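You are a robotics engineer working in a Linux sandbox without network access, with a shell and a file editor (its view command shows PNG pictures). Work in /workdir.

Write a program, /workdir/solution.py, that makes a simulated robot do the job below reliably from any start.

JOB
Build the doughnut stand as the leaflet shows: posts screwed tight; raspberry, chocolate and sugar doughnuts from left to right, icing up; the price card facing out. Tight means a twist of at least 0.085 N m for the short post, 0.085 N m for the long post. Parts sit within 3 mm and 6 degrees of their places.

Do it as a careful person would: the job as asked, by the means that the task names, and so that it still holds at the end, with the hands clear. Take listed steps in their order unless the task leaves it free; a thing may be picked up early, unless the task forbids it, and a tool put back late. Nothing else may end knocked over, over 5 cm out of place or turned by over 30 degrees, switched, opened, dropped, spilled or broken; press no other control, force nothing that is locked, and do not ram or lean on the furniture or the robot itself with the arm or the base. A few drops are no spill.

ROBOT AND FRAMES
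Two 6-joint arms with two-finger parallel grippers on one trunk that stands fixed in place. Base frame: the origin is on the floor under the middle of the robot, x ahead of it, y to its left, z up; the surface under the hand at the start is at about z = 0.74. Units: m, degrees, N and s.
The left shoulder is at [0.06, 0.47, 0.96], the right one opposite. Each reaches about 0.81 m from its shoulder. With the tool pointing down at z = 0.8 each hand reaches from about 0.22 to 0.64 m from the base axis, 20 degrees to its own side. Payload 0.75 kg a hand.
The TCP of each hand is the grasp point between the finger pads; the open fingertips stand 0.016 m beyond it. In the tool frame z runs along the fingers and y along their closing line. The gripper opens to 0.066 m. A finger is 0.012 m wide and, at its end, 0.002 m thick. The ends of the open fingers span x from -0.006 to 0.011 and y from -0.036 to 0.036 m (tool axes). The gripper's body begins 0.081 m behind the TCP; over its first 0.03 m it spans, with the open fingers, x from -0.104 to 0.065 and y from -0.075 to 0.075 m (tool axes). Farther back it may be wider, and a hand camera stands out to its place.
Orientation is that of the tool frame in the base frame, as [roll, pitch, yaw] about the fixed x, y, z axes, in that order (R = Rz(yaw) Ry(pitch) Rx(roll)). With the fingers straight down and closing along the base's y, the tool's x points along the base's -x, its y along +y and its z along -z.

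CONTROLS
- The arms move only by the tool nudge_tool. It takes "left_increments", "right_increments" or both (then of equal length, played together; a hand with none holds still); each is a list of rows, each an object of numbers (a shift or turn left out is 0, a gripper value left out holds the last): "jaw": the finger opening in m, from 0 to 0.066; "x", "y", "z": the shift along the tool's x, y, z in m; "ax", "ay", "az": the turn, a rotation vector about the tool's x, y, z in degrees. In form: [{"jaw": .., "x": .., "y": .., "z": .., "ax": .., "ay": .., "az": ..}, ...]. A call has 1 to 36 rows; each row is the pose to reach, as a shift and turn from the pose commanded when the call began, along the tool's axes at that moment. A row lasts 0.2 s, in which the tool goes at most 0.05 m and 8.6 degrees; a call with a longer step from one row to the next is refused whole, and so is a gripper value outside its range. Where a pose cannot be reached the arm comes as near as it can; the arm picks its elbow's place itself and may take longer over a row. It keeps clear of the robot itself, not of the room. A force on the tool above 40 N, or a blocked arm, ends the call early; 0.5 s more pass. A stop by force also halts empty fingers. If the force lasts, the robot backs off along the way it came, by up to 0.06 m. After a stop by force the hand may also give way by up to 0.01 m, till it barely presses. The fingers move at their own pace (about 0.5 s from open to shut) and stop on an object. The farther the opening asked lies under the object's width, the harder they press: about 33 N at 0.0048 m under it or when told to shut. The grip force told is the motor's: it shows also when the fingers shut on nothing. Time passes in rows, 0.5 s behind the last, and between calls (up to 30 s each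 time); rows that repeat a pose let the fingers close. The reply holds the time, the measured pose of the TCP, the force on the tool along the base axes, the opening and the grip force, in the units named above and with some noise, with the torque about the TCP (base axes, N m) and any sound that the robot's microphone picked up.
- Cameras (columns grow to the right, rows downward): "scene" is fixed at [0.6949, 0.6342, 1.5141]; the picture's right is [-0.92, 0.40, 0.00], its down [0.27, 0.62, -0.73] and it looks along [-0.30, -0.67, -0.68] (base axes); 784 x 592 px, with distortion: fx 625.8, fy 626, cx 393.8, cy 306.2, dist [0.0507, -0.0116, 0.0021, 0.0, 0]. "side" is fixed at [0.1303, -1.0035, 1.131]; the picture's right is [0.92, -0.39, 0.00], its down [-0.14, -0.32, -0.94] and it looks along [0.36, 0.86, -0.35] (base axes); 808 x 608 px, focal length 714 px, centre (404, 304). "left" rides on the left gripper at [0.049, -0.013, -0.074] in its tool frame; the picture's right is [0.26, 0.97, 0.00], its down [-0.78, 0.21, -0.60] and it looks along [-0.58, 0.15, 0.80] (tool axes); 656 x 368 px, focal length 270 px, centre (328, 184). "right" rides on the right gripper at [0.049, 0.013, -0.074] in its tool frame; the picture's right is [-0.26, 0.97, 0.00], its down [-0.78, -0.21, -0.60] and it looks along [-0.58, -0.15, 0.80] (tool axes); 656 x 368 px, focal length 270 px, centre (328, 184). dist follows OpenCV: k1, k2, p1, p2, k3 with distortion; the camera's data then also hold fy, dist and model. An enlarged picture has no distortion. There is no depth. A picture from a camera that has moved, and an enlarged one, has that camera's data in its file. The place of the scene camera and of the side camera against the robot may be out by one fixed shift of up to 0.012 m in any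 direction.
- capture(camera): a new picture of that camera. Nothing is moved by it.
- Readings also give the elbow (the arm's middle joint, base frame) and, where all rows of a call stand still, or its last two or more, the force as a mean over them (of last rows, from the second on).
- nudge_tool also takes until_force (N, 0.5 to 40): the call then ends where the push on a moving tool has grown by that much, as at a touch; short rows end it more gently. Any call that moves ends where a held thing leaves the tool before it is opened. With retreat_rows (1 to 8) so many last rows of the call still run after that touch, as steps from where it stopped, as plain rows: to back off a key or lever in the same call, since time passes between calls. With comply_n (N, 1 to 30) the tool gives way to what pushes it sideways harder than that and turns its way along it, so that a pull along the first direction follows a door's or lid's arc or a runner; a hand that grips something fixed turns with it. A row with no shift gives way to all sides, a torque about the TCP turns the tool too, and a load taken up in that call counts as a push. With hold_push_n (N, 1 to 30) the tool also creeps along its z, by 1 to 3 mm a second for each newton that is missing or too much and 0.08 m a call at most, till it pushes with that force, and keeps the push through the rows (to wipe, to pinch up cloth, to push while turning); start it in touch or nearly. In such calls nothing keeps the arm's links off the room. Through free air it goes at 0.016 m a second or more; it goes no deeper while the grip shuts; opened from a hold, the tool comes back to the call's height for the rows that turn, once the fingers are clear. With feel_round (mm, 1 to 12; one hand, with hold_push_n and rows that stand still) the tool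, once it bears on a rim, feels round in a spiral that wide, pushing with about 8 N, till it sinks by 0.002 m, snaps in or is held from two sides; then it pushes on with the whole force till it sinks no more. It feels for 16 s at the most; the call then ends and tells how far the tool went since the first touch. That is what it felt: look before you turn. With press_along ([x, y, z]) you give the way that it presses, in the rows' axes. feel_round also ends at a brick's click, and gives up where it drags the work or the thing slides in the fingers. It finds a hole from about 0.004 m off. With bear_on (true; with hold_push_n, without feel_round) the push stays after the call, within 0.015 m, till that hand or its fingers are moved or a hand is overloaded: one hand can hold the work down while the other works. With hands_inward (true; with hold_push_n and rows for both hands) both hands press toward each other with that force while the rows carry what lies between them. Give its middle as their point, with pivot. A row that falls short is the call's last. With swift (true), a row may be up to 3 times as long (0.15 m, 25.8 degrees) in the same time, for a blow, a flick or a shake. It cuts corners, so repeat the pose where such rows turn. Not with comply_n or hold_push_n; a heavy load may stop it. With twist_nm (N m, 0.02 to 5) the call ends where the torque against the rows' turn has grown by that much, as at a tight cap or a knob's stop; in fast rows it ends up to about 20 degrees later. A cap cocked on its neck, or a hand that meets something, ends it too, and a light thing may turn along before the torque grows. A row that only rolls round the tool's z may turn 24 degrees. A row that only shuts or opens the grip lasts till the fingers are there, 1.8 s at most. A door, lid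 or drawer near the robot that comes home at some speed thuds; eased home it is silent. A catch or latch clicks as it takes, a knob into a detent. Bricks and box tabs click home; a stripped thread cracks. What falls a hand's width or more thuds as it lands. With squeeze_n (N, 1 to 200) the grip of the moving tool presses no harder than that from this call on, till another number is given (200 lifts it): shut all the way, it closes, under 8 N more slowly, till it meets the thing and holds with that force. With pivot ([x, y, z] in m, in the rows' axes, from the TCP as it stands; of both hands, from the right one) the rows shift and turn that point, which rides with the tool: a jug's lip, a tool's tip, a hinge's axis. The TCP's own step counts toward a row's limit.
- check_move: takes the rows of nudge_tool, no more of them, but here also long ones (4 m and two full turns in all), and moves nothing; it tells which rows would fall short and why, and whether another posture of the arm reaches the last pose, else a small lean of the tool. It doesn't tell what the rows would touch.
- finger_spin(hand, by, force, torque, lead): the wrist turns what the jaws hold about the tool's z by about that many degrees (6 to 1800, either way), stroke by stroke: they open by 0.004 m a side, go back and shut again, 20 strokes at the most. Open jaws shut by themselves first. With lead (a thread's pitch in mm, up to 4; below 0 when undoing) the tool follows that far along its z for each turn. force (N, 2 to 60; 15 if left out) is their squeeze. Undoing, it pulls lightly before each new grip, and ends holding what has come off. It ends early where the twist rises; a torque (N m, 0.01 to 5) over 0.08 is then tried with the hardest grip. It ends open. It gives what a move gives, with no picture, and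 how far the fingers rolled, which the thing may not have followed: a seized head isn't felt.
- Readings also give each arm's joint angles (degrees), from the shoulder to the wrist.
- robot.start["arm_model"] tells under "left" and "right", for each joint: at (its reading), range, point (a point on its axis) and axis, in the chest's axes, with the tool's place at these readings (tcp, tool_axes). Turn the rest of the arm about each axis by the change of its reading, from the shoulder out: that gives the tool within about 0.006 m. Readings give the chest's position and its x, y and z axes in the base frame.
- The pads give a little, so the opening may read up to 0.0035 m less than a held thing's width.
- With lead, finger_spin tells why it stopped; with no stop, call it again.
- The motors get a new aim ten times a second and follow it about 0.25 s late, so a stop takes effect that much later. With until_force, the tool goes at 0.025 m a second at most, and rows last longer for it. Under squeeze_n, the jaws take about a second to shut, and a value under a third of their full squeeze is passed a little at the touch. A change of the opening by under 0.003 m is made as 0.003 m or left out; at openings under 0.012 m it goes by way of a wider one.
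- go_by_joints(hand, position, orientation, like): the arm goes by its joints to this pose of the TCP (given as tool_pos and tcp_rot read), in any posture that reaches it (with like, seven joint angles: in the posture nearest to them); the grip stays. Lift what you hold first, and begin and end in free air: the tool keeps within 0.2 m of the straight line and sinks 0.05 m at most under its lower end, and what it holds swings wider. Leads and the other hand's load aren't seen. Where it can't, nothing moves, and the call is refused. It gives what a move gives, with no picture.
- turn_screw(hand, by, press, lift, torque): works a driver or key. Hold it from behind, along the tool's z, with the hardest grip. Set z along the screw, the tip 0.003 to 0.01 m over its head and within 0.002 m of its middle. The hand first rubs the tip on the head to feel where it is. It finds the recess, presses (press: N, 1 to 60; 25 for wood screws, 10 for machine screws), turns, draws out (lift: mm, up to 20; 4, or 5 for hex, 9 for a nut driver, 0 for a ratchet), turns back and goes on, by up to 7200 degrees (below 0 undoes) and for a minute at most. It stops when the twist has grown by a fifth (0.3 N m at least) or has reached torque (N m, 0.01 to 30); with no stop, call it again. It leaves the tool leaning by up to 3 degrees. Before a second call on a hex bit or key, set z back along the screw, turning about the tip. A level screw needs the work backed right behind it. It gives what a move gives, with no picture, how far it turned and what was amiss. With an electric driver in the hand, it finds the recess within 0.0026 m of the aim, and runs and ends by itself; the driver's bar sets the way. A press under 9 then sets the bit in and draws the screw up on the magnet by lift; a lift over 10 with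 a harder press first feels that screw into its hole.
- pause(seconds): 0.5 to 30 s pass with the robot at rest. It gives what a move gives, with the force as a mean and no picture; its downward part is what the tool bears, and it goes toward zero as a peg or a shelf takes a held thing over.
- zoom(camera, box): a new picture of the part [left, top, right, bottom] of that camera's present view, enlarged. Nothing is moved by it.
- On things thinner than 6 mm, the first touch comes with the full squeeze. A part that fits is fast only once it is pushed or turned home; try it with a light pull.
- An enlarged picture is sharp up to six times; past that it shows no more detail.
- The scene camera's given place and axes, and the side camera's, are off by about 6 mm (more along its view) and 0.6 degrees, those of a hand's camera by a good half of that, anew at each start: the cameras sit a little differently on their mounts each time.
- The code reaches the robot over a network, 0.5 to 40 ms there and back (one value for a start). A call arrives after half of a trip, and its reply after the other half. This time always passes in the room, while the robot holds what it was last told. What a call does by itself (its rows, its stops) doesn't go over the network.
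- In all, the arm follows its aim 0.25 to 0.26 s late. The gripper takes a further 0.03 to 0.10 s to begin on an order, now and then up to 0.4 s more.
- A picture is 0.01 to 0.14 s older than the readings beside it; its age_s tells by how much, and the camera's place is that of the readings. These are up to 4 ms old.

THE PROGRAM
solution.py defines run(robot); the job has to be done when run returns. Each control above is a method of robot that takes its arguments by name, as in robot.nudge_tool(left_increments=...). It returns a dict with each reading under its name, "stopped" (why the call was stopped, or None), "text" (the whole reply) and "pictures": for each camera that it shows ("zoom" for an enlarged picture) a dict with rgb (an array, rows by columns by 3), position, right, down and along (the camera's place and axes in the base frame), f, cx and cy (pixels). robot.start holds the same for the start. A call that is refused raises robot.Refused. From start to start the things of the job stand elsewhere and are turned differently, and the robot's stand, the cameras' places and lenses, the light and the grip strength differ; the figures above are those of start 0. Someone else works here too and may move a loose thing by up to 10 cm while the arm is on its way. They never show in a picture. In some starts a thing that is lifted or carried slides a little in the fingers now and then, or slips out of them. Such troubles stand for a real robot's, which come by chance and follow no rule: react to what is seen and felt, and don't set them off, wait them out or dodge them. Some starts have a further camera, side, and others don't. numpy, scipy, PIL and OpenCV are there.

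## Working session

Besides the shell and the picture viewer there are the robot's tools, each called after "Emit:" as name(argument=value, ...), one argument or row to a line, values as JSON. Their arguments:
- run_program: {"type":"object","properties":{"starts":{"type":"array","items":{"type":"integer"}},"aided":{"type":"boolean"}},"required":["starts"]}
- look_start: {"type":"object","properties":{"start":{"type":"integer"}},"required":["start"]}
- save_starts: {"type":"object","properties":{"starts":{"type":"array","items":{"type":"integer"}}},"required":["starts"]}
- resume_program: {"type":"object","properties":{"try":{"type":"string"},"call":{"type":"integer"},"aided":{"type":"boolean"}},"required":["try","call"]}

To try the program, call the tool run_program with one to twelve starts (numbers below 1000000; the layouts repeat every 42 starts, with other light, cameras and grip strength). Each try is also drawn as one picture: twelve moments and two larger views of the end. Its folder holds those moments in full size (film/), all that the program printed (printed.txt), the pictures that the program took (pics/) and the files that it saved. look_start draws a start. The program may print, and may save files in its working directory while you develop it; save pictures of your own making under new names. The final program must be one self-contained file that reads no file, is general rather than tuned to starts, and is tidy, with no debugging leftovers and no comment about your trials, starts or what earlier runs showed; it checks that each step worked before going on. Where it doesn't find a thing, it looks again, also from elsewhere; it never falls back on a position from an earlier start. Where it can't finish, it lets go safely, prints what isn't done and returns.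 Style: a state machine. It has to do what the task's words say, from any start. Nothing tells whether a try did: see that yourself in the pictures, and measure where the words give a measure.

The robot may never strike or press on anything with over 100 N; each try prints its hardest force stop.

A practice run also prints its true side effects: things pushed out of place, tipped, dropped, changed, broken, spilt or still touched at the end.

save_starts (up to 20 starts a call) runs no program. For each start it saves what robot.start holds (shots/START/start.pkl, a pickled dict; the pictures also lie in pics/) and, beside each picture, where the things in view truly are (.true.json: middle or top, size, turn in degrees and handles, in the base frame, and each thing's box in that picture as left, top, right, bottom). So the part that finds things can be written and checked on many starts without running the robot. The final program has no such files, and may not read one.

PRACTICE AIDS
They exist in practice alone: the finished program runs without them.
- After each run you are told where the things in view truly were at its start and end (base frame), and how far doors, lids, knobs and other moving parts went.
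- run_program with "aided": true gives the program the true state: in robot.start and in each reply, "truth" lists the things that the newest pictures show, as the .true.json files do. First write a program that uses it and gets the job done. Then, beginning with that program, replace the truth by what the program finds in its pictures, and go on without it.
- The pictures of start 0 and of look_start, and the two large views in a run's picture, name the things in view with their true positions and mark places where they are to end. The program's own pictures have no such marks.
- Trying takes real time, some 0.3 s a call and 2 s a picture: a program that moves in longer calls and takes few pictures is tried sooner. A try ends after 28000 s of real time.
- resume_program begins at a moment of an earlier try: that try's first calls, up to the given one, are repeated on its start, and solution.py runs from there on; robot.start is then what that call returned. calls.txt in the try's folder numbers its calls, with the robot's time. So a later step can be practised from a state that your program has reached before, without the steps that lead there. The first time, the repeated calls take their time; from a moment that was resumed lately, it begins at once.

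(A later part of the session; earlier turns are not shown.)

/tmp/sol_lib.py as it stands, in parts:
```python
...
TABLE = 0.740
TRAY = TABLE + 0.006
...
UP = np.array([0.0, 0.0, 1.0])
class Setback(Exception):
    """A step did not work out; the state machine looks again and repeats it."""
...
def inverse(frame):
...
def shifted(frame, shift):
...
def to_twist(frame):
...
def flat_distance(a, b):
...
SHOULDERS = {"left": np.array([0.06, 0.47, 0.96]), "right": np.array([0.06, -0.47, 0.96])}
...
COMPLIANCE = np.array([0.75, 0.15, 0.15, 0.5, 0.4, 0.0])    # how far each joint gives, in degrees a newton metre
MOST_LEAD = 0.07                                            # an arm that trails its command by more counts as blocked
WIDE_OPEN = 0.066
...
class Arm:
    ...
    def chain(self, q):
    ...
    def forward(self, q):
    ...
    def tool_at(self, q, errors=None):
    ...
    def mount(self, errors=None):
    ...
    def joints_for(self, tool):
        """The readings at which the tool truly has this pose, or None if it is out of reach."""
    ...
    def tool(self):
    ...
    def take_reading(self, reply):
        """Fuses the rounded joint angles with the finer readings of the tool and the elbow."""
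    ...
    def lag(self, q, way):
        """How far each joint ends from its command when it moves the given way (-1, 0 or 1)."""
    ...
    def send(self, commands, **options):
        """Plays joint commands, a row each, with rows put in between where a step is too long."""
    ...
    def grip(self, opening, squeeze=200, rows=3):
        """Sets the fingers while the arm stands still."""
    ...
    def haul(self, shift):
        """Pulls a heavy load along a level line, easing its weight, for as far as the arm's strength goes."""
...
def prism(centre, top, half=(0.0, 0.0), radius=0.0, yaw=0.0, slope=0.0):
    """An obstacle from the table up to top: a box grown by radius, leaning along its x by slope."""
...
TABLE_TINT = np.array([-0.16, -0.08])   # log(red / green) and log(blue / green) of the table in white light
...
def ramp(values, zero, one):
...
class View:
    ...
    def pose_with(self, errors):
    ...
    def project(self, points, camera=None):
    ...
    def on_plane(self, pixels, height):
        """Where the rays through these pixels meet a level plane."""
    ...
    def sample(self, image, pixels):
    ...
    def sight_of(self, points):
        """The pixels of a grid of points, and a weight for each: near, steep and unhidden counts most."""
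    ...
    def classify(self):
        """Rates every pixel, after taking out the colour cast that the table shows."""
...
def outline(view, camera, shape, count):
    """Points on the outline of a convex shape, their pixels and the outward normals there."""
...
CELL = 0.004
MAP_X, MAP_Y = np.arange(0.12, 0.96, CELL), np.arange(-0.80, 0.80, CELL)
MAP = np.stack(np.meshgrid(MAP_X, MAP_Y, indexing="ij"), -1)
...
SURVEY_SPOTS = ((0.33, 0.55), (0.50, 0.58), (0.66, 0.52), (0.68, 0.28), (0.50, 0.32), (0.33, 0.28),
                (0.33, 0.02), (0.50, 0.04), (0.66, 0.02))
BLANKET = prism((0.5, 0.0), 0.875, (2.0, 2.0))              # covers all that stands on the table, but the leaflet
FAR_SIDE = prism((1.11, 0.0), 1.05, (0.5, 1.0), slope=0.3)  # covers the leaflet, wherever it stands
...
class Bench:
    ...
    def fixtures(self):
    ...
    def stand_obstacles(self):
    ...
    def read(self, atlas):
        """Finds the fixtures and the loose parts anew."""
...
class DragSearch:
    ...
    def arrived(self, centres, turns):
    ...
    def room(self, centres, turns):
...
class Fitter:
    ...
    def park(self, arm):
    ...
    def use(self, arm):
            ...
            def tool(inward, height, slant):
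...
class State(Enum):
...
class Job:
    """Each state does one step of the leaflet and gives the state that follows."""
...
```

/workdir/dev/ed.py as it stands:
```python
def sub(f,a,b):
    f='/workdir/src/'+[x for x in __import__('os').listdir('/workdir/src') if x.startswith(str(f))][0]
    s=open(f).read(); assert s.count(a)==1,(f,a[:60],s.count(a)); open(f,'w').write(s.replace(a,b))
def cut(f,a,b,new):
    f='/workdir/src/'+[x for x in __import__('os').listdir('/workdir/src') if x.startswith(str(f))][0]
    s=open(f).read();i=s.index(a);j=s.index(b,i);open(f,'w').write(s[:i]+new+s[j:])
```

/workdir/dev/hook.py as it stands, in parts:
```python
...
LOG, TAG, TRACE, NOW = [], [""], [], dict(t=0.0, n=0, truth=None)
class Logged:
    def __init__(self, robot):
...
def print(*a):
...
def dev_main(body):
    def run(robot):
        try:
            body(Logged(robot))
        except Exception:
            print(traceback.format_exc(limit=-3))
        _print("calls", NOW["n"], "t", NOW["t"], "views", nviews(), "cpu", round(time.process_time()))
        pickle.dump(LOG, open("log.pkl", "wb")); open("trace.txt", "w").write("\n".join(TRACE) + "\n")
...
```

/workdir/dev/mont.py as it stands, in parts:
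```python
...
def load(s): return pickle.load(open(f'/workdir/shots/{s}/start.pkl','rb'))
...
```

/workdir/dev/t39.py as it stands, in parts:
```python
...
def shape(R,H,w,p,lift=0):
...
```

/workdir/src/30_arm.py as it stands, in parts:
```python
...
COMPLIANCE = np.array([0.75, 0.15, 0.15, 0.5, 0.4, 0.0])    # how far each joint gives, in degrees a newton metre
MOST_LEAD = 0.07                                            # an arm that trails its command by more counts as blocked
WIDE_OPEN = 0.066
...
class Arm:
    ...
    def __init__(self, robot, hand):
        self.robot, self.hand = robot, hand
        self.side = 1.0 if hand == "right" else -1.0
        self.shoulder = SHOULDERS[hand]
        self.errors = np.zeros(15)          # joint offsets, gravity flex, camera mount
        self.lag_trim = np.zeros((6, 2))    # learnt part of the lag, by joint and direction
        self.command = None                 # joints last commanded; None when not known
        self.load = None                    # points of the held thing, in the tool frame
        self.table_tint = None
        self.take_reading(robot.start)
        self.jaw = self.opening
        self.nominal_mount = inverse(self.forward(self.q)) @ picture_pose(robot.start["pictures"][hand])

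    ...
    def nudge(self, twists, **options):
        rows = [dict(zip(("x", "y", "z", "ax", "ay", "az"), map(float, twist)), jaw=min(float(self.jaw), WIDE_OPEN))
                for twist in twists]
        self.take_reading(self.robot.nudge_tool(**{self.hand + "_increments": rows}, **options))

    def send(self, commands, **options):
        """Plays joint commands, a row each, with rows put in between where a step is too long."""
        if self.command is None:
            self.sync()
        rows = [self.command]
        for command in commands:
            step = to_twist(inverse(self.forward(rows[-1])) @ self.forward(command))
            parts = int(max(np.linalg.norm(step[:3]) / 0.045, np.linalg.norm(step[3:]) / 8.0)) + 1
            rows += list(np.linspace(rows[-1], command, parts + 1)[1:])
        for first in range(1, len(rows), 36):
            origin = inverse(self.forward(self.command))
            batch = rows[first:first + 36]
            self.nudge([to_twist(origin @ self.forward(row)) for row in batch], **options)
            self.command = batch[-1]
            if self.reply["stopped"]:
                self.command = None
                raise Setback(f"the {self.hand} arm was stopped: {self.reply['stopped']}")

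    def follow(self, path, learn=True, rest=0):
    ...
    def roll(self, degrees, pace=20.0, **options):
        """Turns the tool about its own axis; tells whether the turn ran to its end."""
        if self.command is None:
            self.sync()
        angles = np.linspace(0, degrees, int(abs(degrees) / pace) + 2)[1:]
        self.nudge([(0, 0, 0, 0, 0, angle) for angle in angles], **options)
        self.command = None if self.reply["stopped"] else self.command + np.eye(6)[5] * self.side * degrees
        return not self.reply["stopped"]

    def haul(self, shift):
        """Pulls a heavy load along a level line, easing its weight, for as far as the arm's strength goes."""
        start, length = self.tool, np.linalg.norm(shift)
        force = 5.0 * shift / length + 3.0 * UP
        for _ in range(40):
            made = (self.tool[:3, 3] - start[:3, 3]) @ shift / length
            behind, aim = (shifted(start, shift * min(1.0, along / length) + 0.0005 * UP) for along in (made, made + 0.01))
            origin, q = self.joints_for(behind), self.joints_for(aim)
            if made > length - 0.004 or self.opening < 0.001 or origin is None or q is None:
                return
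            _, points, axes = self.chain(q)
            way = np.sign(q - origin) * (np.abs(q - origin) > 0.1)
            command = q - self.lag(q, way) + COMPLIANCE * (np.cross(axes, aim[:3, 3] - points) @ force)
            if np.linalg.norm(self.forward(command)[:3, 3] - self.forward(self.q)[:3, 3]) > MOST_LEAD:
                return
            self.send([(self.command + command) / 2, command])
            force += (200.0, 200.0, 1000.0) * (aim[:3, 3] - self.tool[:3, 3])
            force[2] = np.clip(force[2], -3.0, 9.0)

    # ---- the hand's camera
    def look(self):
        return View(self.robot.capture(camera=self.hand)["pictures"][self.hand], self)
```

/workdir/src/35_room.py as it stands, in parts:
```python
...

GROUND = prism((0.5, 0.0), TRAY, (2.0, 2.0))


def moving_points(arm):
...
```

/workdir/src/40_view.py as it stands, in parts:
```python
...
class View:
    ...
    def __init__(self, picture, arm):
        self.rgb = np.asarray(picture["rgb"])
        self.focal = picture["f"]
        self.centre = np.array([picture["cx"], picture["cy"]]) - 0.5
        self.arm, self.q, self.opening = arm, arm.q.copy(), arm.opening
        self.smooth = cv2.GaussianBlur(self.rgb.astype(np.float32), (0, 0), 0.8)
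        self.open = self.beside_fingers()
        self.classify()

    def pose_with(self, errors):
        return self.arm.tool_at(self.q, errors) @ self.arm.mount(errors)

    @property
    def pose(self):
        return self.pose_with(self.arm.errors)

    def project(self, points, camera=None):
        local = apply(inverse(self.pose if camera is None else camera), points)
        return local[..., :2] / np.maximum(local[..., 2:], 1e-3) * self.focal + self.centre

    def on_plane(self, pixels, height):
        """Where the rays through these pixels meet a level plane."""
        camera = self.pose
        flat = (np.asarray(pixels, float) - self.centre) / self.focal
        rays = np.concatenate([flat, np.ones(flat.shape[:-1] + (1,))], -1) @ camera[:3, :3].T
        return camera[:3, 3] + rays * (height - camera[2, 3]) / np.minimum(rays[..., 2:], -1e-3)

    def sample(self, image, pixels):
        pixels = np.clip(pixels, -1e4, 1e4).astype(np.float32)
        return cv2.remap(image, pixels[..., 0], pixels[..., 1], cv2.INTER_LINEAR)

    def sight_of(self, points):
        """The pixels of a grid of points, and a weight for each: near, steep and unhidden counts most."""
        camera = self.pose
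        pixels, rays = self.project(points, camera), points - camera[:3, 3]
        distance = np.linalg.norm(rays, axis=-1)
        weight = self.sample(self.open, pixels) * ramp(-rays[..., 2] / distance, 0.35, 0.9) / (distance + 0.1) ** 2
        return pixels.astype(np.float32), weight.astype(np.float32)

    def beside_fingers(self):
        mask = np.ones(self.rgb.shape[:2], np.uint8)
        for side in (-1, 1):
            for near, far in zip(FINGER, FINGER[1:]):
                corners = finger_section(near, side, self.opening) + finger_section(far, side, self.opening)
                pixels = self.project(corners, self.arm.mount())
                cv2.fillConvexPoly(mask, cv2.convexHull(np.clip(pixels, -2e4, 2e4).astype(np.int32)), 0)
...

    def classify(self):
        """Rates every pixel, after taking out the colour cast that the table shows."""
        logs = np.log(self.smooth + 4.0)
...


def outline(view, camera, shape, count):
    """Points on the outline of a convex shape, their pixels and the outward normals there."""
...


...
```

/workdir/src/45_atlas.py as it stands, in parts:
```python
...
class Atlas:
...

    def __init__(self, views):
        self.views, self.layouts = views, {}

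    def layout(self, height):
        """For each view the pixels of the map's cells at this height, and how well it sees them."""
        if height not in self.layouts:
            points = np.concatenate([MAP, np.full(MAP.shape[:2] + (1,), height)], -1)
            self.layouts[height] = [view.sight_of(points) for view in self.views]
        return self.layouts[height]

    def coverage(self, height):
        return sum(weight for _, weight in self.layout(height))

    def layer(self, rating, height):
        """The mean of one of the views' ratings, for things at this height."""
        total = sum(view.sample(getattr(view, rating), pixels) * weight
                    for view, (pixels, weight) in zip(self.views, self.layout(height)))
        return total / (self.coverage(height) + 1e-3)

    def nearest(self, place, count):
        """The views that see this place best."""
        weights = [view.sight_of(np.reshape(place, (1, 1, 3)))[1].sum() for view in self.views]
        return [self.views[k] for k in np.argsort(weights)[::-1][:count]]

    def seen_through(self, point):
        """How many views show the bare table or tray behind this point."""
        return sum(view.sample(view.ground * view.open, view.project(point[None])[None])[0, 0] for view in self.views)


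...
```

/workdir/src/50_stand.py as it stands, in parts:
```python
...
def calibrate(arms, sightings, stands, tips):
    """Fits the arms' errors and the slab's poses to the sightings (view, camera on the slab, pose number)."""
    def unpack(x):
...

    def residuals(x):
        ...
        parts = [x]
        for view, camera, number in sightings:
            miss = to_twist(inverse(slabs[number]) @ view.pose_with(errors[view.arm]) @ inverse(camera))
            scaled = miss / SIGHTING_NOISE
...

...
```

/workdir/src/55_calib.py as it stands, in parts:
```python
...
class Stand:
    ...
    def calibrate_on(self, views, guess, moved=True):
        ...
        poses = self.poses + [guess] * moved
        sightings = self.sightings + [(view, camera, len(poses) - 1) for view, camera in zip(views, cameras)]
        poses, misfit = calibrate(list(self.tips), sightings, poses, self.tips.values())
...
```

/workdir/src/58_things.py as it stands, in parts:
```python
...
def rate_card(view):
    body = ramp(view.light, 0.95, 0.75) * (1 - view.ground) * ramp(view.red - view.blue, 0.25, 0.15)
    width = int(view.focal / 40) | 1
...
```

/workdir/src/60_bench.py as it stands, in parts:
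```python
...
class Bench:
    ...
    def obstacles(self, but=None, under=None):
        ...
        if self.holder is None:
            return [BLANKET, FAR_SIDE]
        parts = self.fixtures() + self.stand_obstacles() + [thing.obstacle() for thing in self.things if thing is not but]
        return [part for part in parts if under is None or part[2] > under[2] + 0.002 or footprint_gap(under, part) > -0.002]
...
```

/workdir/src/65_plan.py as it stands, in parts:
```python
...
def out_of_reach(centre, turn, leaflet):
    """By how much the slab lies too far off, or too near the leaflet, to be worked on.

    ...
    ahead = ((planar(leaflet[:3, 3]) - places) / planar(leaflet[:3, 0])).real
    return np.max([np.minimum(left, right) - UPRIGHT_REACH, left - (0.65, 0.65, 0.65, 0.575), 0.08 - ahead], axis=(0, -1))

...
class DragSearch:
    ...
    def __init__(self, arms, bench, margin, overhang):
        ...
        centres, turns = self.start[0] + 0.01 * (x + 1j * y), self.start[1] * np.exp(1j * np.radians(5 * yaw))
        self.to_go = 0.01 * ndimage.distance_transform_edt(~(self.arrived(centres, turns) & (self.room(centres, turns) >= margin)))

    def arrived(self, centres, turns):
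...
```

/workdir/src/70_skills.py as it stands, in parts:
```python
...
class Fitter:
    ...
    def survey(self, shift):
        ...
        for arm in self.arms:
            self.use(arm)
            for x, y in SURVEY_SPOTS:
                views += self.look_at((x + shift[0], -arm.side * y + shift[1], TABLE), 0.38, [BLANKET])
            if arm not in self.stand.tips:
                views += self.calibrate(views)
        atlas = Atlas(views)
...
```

```bash
cd /workdir/dev && python3 - <<'E'
import pickle,glob,collections
keys=collections.Counter()
for f in sorted(glob.glob('../runs/02[689]*/log.pkl')):
    for c in pickle.load(open(f,'rb')):
        if c['kind']=='call':
            for k,v in c['reply'].items():
                keys[k]+=1
                if 'reach' in k or 'short' in k: print(f[8:20],c['n'],v[:150])
print(keys)
E
```

```text
029_start3/l 165 row 26 (row 26: the arm would meet the robot's body; short by 0.009 m and 0.0 degrees)
029_start3/l 166 row 5 (row 5: the arm would meet the robot's body; short by 0.005 m and 0.0 degrees)
029_start3/l 167 row 23 (row 23: the arm would meet the robot's body; short by 0.005 m and 0.0 degrees)
029_start3/l 272 row 2 (row 2: joint 5 at its end (1 is at the shoulder); short by 0.012 m and 0.0 degrees)
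029_start3/l 274 row 1 (row 1: joint 5 at its end (1 is at the shoulder); short by 0.033 m and 3.0 degrees)
029_start3/l 277 row 1 (row 1: joint 5 at its end (1 is at the shoulder); short by 0.046 m and 4.0 degrees)
029_start3/l 320 row 1 (row 1: the arm would meet the robot's body; short by 0.007 m and 1.0 degrees)
029_start3/l 322 row 10 (row 10: the arm would meet the robot's body; short by 0.004 m and 0.0 degrees)
029_start3/l 323 row 17 (row 17: the arm would meet the robot's body; short by 0.005 m and 0.0 degrees)
029_start3/l 357 row 2 (row 2: joint 5 at its end (1 is at the shoulder); short by 0.005 m and 0.0 degrees)
029_start3/l 359 row 1 (row 1: joint 5 at its end (1 is at the shoulder); short by 0.02 m and 2.0 degrees)
029_start3/l 361 row 1 (row 1: joint 5 at its end (1 is at the shoulder); short by 0.042 m and 4.0 degrees)
029_start3/l 363 row 1 (row 1: joint 5 at its end (1 is at the shoulder); short by 0.046 m and 5.0 degrees)
029_start3/l 365 row 1 (row 1: joint 5 at its end (1 is at the shoulder); short by 0.036 m and 4.0 degrees)
029_start3/l 367 row 1 (row 1: joint 5 at its end (1 is at the shoulder); short by 0.024 m and 2.0 degrees)
029_start3/l 369 row 1 (row 1: joint 5 at its end (1 is at the shoulder); short by 0.043 m and 5.0 degrees)
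029_start3/l 371 row 1 (row 1: joint 5 at its end (1 is at the shoulder); short by 0.024 m and 2.0 degrees)
029_start3/l 373 row 1 (row 1: joint 5 at its end (1 is at the shoulder); short by 0.05 m and 1.0 degrees)
029_start3/l 376 row 9 (row 9: joint 5 at its end (1 is at the shoulder); short by 0.012 m and 3.0 degrees)
029_start3/l 379 row 1 (row 1: joint 5 at its end (1 is at the shoulder); short by 0.041 m and 7.0 degrees)
029_start3/l 422 row 1 (row 1: the arm would meet the robot's body; short by 0.005 m and 0.0 degrees)
029_start3/l 424 row 7 (row 7: the arm would meet the robot's body; short by 0.005 m and 0.0 degrees)
029_start3/l 425 row 31 (row 31: the arm would meet the robot's body; short by 0.003 m and 0.0 degrees)
029_start3/l 457 row 2 (row 2: joint 5 at its end (1 is at the shoulder); short by 0.017 m and 0.0 degrees)
029_start3/l 459 row 1 (row 1: joint 5 at its end (1 is at the shoulder); short by 0.034 m and 5.0 degrees)
029_start3/l 461 row 1 (row 1: joint 5 at its end (1 is at the shoulder); short by 0.041 m and 4.0 degrees)
029_start3/l 463 row 1 (row 1: joint 5 at its end (1 is at the shoulder); short by 0.024 m and 2.0 degrees)
029_start3/l 465 row 1 (row 1: joint 5 at its end (1 is at the shoulder); short by 0.041 m and 5.0 degrees)
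029_start3/l 467 row 1 (row 1: joint 5 at its end (1 is at the shoulder); short by 0.036 m and 4.0 degrees)
029_start3/l 469 row 1 (row 1: joint 5 at its end (1 is at the shoulder); short by 0.036 m and 4.0 degrees)
Counter({'stopped': 8763, 't': 7252, 'left_tool_pos': 7252, 'left_tcp_rot': 7252, 'left_force': 7252, 'left_torque': 7252, 'left_opening': 7252, 'left_grip_force': 7252, 'left_joint angles': 7252, 'left_elbow': 7252, 'right_tool_pos': 7252, 'right_tcp_rot': 7252, 'right_force': 7252, 'right_torque': 7252, 'right_opening': 7252, 'right_grip_force': 7252, 'right_joint angles': 7252, 'right_elbow': 7252, 'chest position': 7252, 'chest axes': 7252, "left joints allow a turn about the tool's z of": 3928, "right joints allow a turn about the tool's z of": 3262, 'taken': 1511, 'left_mean force': 1089, 'right_mean force': 1089, 'stops so far': 758, 'right hand out of reach, approached as far as the arm can': 30, 'stopped in row 5 (left hand)': 6, 'stopped in row 3 (left hand)': 4, 'stopped in row 6 (left hand)': 3, 'stopped in row 10 (left hand)': 2, 'stopped in row 4 (left hand)': 2, 'stopped in row 17 (left hand)': 1, 'stopped in row 9 (left hand)': 1, 'stopped in row 3 (right hand)': 1, 'stopped in row 8 (left hand)': 1})
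```

```bash
cd /workdir/dev && grep -n "sight_of\|on_plane\|\.layout(" ../src/*.py; python3 - <<'E'
from ed import *
cut(40,'''    def on_plane(self''','''    def sample(self''','')
cut(40,'''    def sight_of(self''','''    def beside_fingers''','''    def merit(self):
        """How well each pixel shows the table: near, steep and unhidden counts most."""
        rows, columns = np.indices(self.open.shape, np.float32)
        across, down = (columns - self.centre[0]) / self.focal, (rows - self.centre[1]) / self.focal
        x, y, z, height = self.pose[2]
        steep = np.maximum(-(x * across + y * down + z) / np.sqrt(across ** 2 + down ** 2 + 1), 0.01)
        return (self.open * ramp(steep, 0.35, 0.9) / ((height - TABLE) / steep + 0.1) ** 2).astype(np.float32)

''')
cut(40,'''    def classify(self):''','''def outline(''','''    def balance(self):
        """The pixels' red and blue tint and their lightness, without the colour cast that the table shows."""
        logs = np.log(self.smooth + 4.0)
        tint = np.stack([logs[..., 0] - logs[..., 1], logs[..., 2] - logs[..., 1]], -1)
        greenish = ((tint.sum(-1) < -0.13) & (np.abs(tint[..., 0] - tint[..., 1] + 0.05) < 0.33) & (tint[..., 0] < 0.04)
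                    & (self.smooth[..., 1] > 60) & (self.open > 0))
        known = self.arm.table_tint
        if greenish.mean() > (0.25 if known is not None else 0.02):
            known = np.r_[np.median(tint[greenish], axis=0), np.median(self.smooth[..., 1][greenish])]
        elif known is None:
            known = np.r_[TABLE_TINT, 130.0]
        self.arm.table_tint = known
        red, blue = np.moveaxis((tint - known[:2] + TABLE_TINT).astype(np.float32), -1, 0)
        return red, blue, self.smooth[..., 1] / np.float32(known[2])

    # ---- ratings from 0 to 1 for each pixel
    @property
    def warmth(self):
        return self.red - self.blue

    @property
    def table(self):
        warmth = self.warmth
        return (ramp(self.red + self.blue, -0.09, -0.15) * ramp(warmth, 0.14, 0.08) * ramp(warmth, -0.38, -0.30)
                * ramp(self.light, 0.25, 0.35))

    @property
    def tray(self):
        return ramp(self.warmth, -0.33, -0.43) * ramp(self.light, 0.15, 0.25)

    @property
    def ground(self):
        return np.maximum(self.table, self.tray)

    @property
    def white(self):
        return ramp(np.abs(self.red + self.blue), 0.14, 0.09) * ramp(np.abs(self.warmth), 0.2, 0.13) * ramp(self.light, 0.6, 0.8)

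    @property
    def warm(self):
        return ramp(self.warmth, 0.10, 0.18) * ramp(self.red, -0.04, 0.01)

    @property
    def brass(self):
        return ramp(self.blue, -0.65, -0.85) * ramp(self.red + 0.4 * self.blue, 0.05, -0.05)

    @property
    def dark(self):
        return ramp(self.light, 0.72, 0.55) * (1 - self.ground) * ramp(self.warmth, 0.25, 0.15)

    @property
    def crimson(self):
        return ramp(self.red, 0.5, 0.8) * ramp(self.blue, -0.15, 0.0) * ramp(self.red + np.log(self.light + 0.01), -0.4, -0.1)


''')
sub(40,'        self.classify()\n','        self.red, self.blue, self.light = self.balance()\n')
cut(45,'''    def __init__(self, views):''','''    def seen_through''','''    def __init__(self, views):
        self.views, self.merits = views, [view.merit() for view in views]

    def merge(self, images, height):
        """The sum of an image for each view, as they fall on the map at this height."""
        total = np.zeros(MAP.shape[:2], np.float32)
        cells = np.array([[0, CELL, MAP_X[0]], [CELL, 0, MAP_Y[0]], [0, 0, height], [0, 0, 1]])
        for view, merit, image in zip(self.views, self.merits, images):
            lens = np.array([[view.focal, 0, view.centre[0]], [0, view.focal, view.centre[1]], [0, 0, 1]])
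            total += cv2.warpPerspective(image * merit, lens @ inverse(view.pose)[:3] @ cells, total.shape[::-1],
                                         flags=cv2.INTER_LINEAR | cv2.WARP_INVERSE_MAP)
        return total

    def coverage(self, height):
        return self.merge([1.0] * len(self.views), height)

    def layer(self, rating, height):
        """The mean of one of the views' ratings, for things at this height."""
        return self.merge((getattr(view, rating) for view in self.views), height) / (self.coverage(height) + 1e-3)

    def nearest(self, place, count):
        """The views that see this place best."""
        merits = [view.sample(merit, view.project(np.reshape(place, (1, 1, 3)))).sum()
                  for view, merit in zip(self.views, self.merits)]
        return [self.views[k] for k in np.argsort(merits)[::-1][:count]]

''')
sub(58,'ramp(view.red - view.blue, 0.25, 0.15)','ramp(view.warmth, 0.25, 0.15)')
# sightings without pictures
sub(50,'(view, camera on the slab, pose number)','(arm, joints, camera on the slab, pose number)')
sub(50,'''        for view, camera, number in sightings:
            miss = to_twist(inverse(slabs[number]) @ view.pose_with(errors[view.arm]) @ inverse(camera))''','''        for arm, q, camera, number in sightings:
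            miss = to_twist(inverse(slabs[number]) @ arm.tool_at(q, errors[arm]) @ arm.mount(errors[arm]) @ inverse(camera))''')
sub(55,'[(view, camera, len(poses) - 1) for','[(arm, view.q, camera, len(poses) - 1) for')
cut(40,'''    def pose_with''','''    def project''','''    @property
    def pose(self):
        return self.arm.tool_at(self.q) @ self.arm.mount()

''')
# falling short, refusals
sub(30,'''        self.take_reading(self.robot.nudge_tool(**{self.hand + "_increments": rows}, **options))
''','''        self.command = None
        self.take_reading(self.robot.nudge_tool(**{self.hand + "_increments": rows}, **options))
        if "out of reach" in self.reply["text"]:
            raise Setback(f"the {self.hand} arm fell short of a pose")
''')
sub(30,'''            self.command = batch[-1]
            if self.reply["stopped"]:
                self.command = None
                raise Setback(f"the {self.hand} arm was stopped: {self.reply['stopped']}")
''','''            if self.reply["stopped"]:
                raise Setback(f"the {self.hand} arm was stopped: {self.reply['stopped']}")
            self.command = batch[-1]
''')
sub(30,'''        angles = np.linspace(0, degrees, int(abs(degrees) / pace) + 2)[1:]
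''','''        angles, command = np.linspace(0, degrees, int(abs(degrees) / pace) + 2)[1:], self.command
''')
sub(30,'else self.command + np.eye(6)[5]','else command + np.eye(6)[5]')
sub(35,'''GROUND = prism((0.5, 0.0), TRAY, (2.0, 2.0))
''','''GROUND = prism((0.5, 0.0), TRAY, (2.0, 2.0))
TRUNK = [prism((0.0, 0.0), 0.85, (0.18, 0.64))] + [prism(shoulder, 0.90, radius=0.115) for shoulder in SHOULDERS.values()]
''')
sub(60,'            return [BLANKET, FAR_SIDE]','            return TRUNK + [BLANKET, FAR_SIDE]')
sub(60,'parts = self.fixtures() + self.stand_obstacles() + [','parts = TRUNK + self.fixtures() + self.stand_obstacles() + [')
sub(65,'0.08 - ahead], axis=(0, -1))','0.08 - ahead,\n                   0.235 - places.real], axis=(0, -1))')
sub(65,'or too near the leaflet, to be worked on','or too near the leaflet or the trunk, to be worked on')
sub(65,'''        self.to_go = 0.01 * ndimage.distance_transform_edt(~(self.arrived(centres, turns) & (self.room(centres, turns) >= margin)))
''','''        goals = np.array([self.arrived(*row) & (self.room(*row) >= margin) for row in zip(centres, turns)])
        self.to_go = 0.01 * ndimage.distance_transform_edt(~goals)
''')
sub(70,'''            self.use(arm)
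            for x, y in SURVEY_SPOTS:''','''            self.use(arm)
            if arm.jaw < 0.06:
                self.park(arm)
                arm.grip(WIDE_OPEN)
            for x, y in SURVEY_SPOTS:''')
s=open('hook.py').read()
s=s.replace('"cpu", round(time.process_time()))','"cpu", round(time.process_time()), "MB", __import__("resource").getrusage(0).ru_maxrss // 1024)')
open('hook.py','w').write(s)
E
cat t14.py; cat t16.py
```

```text
../src/40_view.py:37:    def on_plane(self, pixels, height):
../src/40_view.py:48:    def sight_of(self, points):
../src/45_atlas.py:17:            self.layouts[height] = [view.sight_of(points) for view in self.views]
../src/45_atlas.py:21:        return sum(weight for _, weight in self.layout(height))
../src/45_atlas.py:26:                    for view, (pixels, weight) in zip(self.views, self.layout(height)))
../src/45_atlas.py:31:        weights = [view.sight_of(np.reshape(place, (1, 1, 3)))[1].sum() for view in self.views]
from common import *
import time
lib(globals(),65)
B=pickle.load(open('benches.pkl','rb'))
def bench_of(n):
    r=Stub(n);arms=[Arm(r,'left'),Arm(r,'right')];b=Bench(arms);d=B[n]
    b.stand.pose=d['pose']
    for k in('rack','holder','leaflet','tray','margins','racked'):setattr(b,k,d[k])
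    b.tray[2]=.743;b.things=[Thing(k,p) for k,p in d['things']];return arms,b
def draw(b,poses):
    im=np.full((420,600,3),60,np.uint8);S=600
    px=lambda p:(int(300-p[1]*S*0.8),int(420-(p[0]-0.1)*S*0.8))
    ed=MAP[np.abs(b.margins)<0.005]
    for p in ed:cv2.circle(im,px(p),0,(120,120,120))
    def box(o,c):
        R=np.array([[o[6],-o[7]],[o[7],o[6]]]);h=o[3:5]
        if h.max()==0:cv2.circle(im,px(o[:2]),int(o[5]*S*.8),c,1);return
        cv2.polylines(im,[np.array([px(o[:2]+R@(h*s)) for s in((1,1),(1,-1),(-1,-1),(-1,1))])],True,c,1)
    for o in b.fixtures():box(o,(100,200,255))
    for t in b.things:box(t.obstacle(),(255,120,120))
    for k,P in enumerate(poses):box(prism(P[:3,3],0,SLAB[:2]/2,yaw=heading(P[:3,0])),(255,255,255) if k==0 else (0,255,0) if k==len(poses)-1 else (0,130,0))
    cv2.circle(im,px(SHOULDERS['left']),int(.567*S*.8),(255,255,0),1);return im
if __name__=='__main__':
  ims=[]
  for n in B:
    arms,b=bench_of(n);poses=[b.stand.pose];o=f'{n}:';t0=time.time()
    try:
      for it in range(14):
        P=b.stand.pose
        if out_of_reach(planar(P[:3,3]),planar(P[:3,0]),b.leaflet)<=0:o+=' OK';break
        arm,grip,shift,way,lane=plan_drag(arms,b)
        if way:
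            c,(a,rot,spot)=plan_ferry(arms,b,way[0],arms[0 if way[0].kind=='disc' else 1],lane);way[0].pose=spot;o+=f' F({way[0].kind[:4]} {a.hand[0]} t{lean(rot[:,2]):.0f} c{c:.1f})';continue
        k=np.argmin(flat_distance(b.stand.place(STUDS),grip[:3,3]));L=np.linalg.norm(shift)
        c,t=dragged(planar(P[:3,3]),planar(P[:3,0]),planar(STUDS[k]),planar(shift)/L,round(L/.01))
        b.stand.pose=pose((c[-1].real,c[-1].imag,MARBLE),rot_z(np.angle(t[-1],deg=True)));poses.append(b.stand.pose);o+=f' D({arm.hand[0]} s{k} {L:.2f} t{lean(grip[:3,2]):.0f})'
    except Setback as e:o+=' '+str(e)
    print(o,round(time.time()-t0,1));ims.append(draw(b,poses));B[n]=dict(B[n],pose=b.stand.pose,things=[(t.kind,t.pose) for t in b.things])
  sheet(ims,'a.png',4,450,list(B));pickle.dump(B,open('benches2.pkl','wb'))
import t14
from t14 import *
t14.B=pickle.load(open('benches2.pkl','rb'))
for n in t14.B:
    arms,b=bench_of(n);o=f'{n}:';t0=time.time()
    steps=[('disc',k) for k in range(3)]+[(POSTS[k],k) for k in (1,0,2)]+[(FLAVOURS[k],k) for k in range(3) for _ in range(RING_COUNTS[k])]+[('card',None)]
    for kind,k in steps:
        if kind=='card':target,hover=b.stand.pose@pose(SLOT+SLOT_FLOOR*UP),0.03
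        else:
            z=MARBLE if kind=='disc' else MARBLE+.013 if kind in POSTS else b.stack_top(k);target=pose(np.r_[b.stand.place(STUDS[k])[:2],z])
            hover=0.04 if kind not in FLAVOURS else MARBLE+DISC_HEIGHT+POST_LENGTHS[POSTS[k]]+.02-z
        o+=' |'+kind[:2]
        for it in range(3):
            c,ch=cheapest((c,(a,t,r)) for a in arms for t in b.loose(kind) for c,r in [plan_fitting(a,b,t,target,hover)])
            if ch or kind in POSTS or kind=='card':break
            rec=min(arms,key=lambda a:flat_distance(a.shoulder,target[:3,3]))
            c,f=cheapest((c,(t,p)) for t in b.loose(kind) for c,p in [plan_ferry(arms,b,t,rec)])
            if not f:break
            f[0].pose=f[1][2];o+=f' F{f[1][0].hand[0]}{lean(f[1][1][:,2]):.0f}:{c:.0f}'
        if not ch:o+=' FAIL';continue
        a,t,r=ch;held=inverse(t.grip_pose(r))@t.pose;T=plan_put(a,b,t,held,target,hover)[1];drop=(T@held)[2,3]-target[2,3]
        o+=f' {a.hand[0]}{lean(r[:,2]):.0f}:{c:.1f}'+(f'd{drop*1e3:.0f}' if drop>.001 else '');b.things.remove(t)
        if k is not None:b.built[k].append(kind)
    print(o,round(time.time()-t0))
```

```bash
cd /workdir/dev && python3 - <<'E'
from ed import *
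cut(30,'''    def haul(self''','''    # ---- the hand's camera''','''    def haul(self, shift):
        """Pulls a heavy load along a level line, bearing a part of its weight, for as far as the arm's strength goes."""
        start, length = self.tool, np.linalg.norm(shift)
        force, progress = 4.0 * shift / length + 6.0 * UP, []
        while len(progress) < 8 or progress[-1] > progress[-8] + 0.003:
            progress.append((self.tool[:3, 3] - start[:3, 3]) @ shift / length)
            behind, aim = (shifted(start, shift * min(1.0, (progress[-1] + ahead) / length) + 0.002 * UP) for ahead in (0.0, 0.01))
            origin, q = self.joints_for(behind), self.joints_for(aim)
            if progress[-1] > length - 0.004 or self.opening < 0.001 or origin is None or q is None:
                return
            _, points, axes = self.chain(q)
            free = q - self.lag(q, np.sign(q - origin) * (np.abs(q - origin) > 0.1))
            give = COMPLIANCE[:, None] * np.cross(axes, aim[:3, 3] - points)
            while flat_distance(self.forward(free + give @ force)[:3, 3], self.forward(self.q)[:3, 3]) > MOST_LEAD:
                force[:2] *= 0.95
            self.send(np.linspace(self.command, free + give @ force, 3)[1:])
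            force += (200.0, 200.0, 1500.0) * (aim[:3, 3] - self.tool[:3, 3])
            force[2] = np.clip(force[2], -3.0, 20.0)

''')
sub(30,'MOST_LEAD = 0.07 ','MOST_LEAD = 0.06 ')
E
cat > x_base.py <<'E'


_next = Job.next_step
def _until_base(job):
    state = _next(job); NOW["steps"] = NOW.get("steps", 0) + 1
    return state if state is State.PLACE_BASE and NOW["steps"] < 14 else State.DONE
Job.next_step = _until_base
E
cd .. && python3 dev/resume.py 029_start8 149 x_base
```

```text
resume at call 149 PLACE_BASE 474 kB
```

Emit:
resume_program(
  try="029_start8",
  call=149,
)

```text
start 8: the program ran to its end; ended at 351 s after 77 calls; force stops 0; side effects: none; picture: runs/032_start8/film.png
truly, at the start (base frame, m): marble stand base middle [0.473, -0.047, 0.762], turned 1.0 degrees; price card middle [0.352, 0.331, 0.775], turned -61.0 degrees; slate disc middle [0.362, 0.13, 0.744], turned 28.0 degrees; mini raspberry doughnut middle [0.397, -0.275, 0.756], turned 90.0 degrees; mini raspberry doughnut middle [0.568, -0.275, 0.756], turned 157.0 degrees; mini raspberry doughnut middle [0.388, -0.501, 0.75], turned 55.0 degrees; slate disc middle [0.525, 0.113, 0.744], turned -130.0 degrees; mini chocolate doughnut middle [0.312, -0.275, 0.756], turned -69.0 degrees; mini chocolate doughnut middle [0.481, -0.177, 0.756], turned -174.0 degrees; mini chocolate doughnut middle [0.482, -0.36, 0.756], turned 65.0 degrees; mini chocolate doughnut middle [0.397, -0.19, 0.756], turned 132.0 degrees; slate disc middle [0.264, 0.028, 0.744], turned -37.0 degrees; mini sugar doughnut middle [0.381, -0.381, 0.756], turned -180.0 degrees; mini sugar doughnut middle [0.711, -0.296, 0.75], turned -152.0 degrees; mini sugar doughnut middle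 [0.482, -0.275, 0.756], turned -27.0 degrees; short post middle [0.581, 0.282, 0.79], turned -67.0 degrees
truly, at the end (base frame, m): marble stand base middle [0.434, 0.12, 0.762], turned 42.0 degrees; price card middle [0.352, 0.331, 0.775], turned -61.0 degrees; slate disc middle [0.319, 0.177, 0.744], turned 25.0 degrees; mini raspberry doughnut middle [0.397, -0.275, 0.756], turned 90.0 degrees; mini raspberry doughnut middle [0.568, -0.275, 0.756], turned 157.0 degrees; mini raspberry doughnut middle [0.388, -0.501, 0.75], turned 55.0 degrees; slate disc middle [0.282, -0.107, 0.744], turned -140.0 degrees; mini chocolate doughnut middle [0.312, -0.275, 0.756], turned -69.0 degrees; mini chocolate doughnut middle [0.481, -0.177, 0.756], turned -174.0 degrees; mini chocolate doughnut middle [0.482, -0.36, 0.756], turned 65.0 degrees; mini chocolate doughnut middle [0.397, -0.19, 0.756], turned 132.0 degrees; slate disc middle [0.264, 0.028, 0.744], turned -37.0 degrees; mini sugar doughnut middle [0.381, -0.381, 0.756], turned -180.0 degrees; mini sugar doughnut middle [0.711, -0.296, 0.75], turned -152.0 degrees; mini sugar doughnut middle [0.482, -0.275, 0.756], turned -27.0 degrees; short post middle [0.581, 0.282, 0.79], turned -67.0 degrees
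calls 77 t 351.3 views 6 cpu 4 MB 181
```

```bash
cd /workdir; ls; ls src dev; wc -l src/*
```

```text
dev
out
pics
runs
shots
solution.py
src
start0
dev:
an1.py
an2.py
an3.py
an4.py
an5.py
an6.py
an7.py
benches.pkl
benches2.pkl
build.py
common.py
e1.py
e2.py
e3.py
ed.py
hook.py
kin.py
l1.py
mont.py
none.py
ov.py
r535.py
ref0.pkl
reg1.pkl
resume.py
rolls.sh
show.py
t1.py
t10.py
t11.py
t12.py
t13.py
t14.py
t15.py
t16.py
t17.py
t18.py
t2.py
t20.py
t21.py
t22.py
t23.py
t24.py
t25.py
t26.py
t27.py
t28.py
t29.py
t3.py
t30.py
t31.py
t32.py
t33.py
t34.py
t35.py
t36.py
t37.py
t38.py
t39.py
t4.py
t40.py
t41.py
t42.py
t5.py
t6.py
t7.py
t8.py
t9.py
tile.py
truth.pkl
vis0.py
x0.py
x1.py
x2.py
x3.py
x4.py
x5.py
x6.py
x7.py
x_base.py
x_probe.py
xrel.py
xtq.py

src:
10_head.py
20_geom.py
30_arm.py
35_room.py
40_view.py
45_atlas.py
50_stand.py
55_calib.py
58_things.py
60_bench.py
65_plan.py
70_skills.py
80_machine.py
    39 src/10_head.py
    79 src/20_geom.py
   269 src/30_arm.py
    88 src/35_room.py
   188 src/40_view.py
   161 src/45_atlas.py
   126 src/50_stand.py
    98 src/55_calib.py
   125 src/58_things.py
   130 src/60_bench.py
   269 src/65_plan.py
   426 src/70_skills.py
   145 src/80_machine.py
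  2143 total
```

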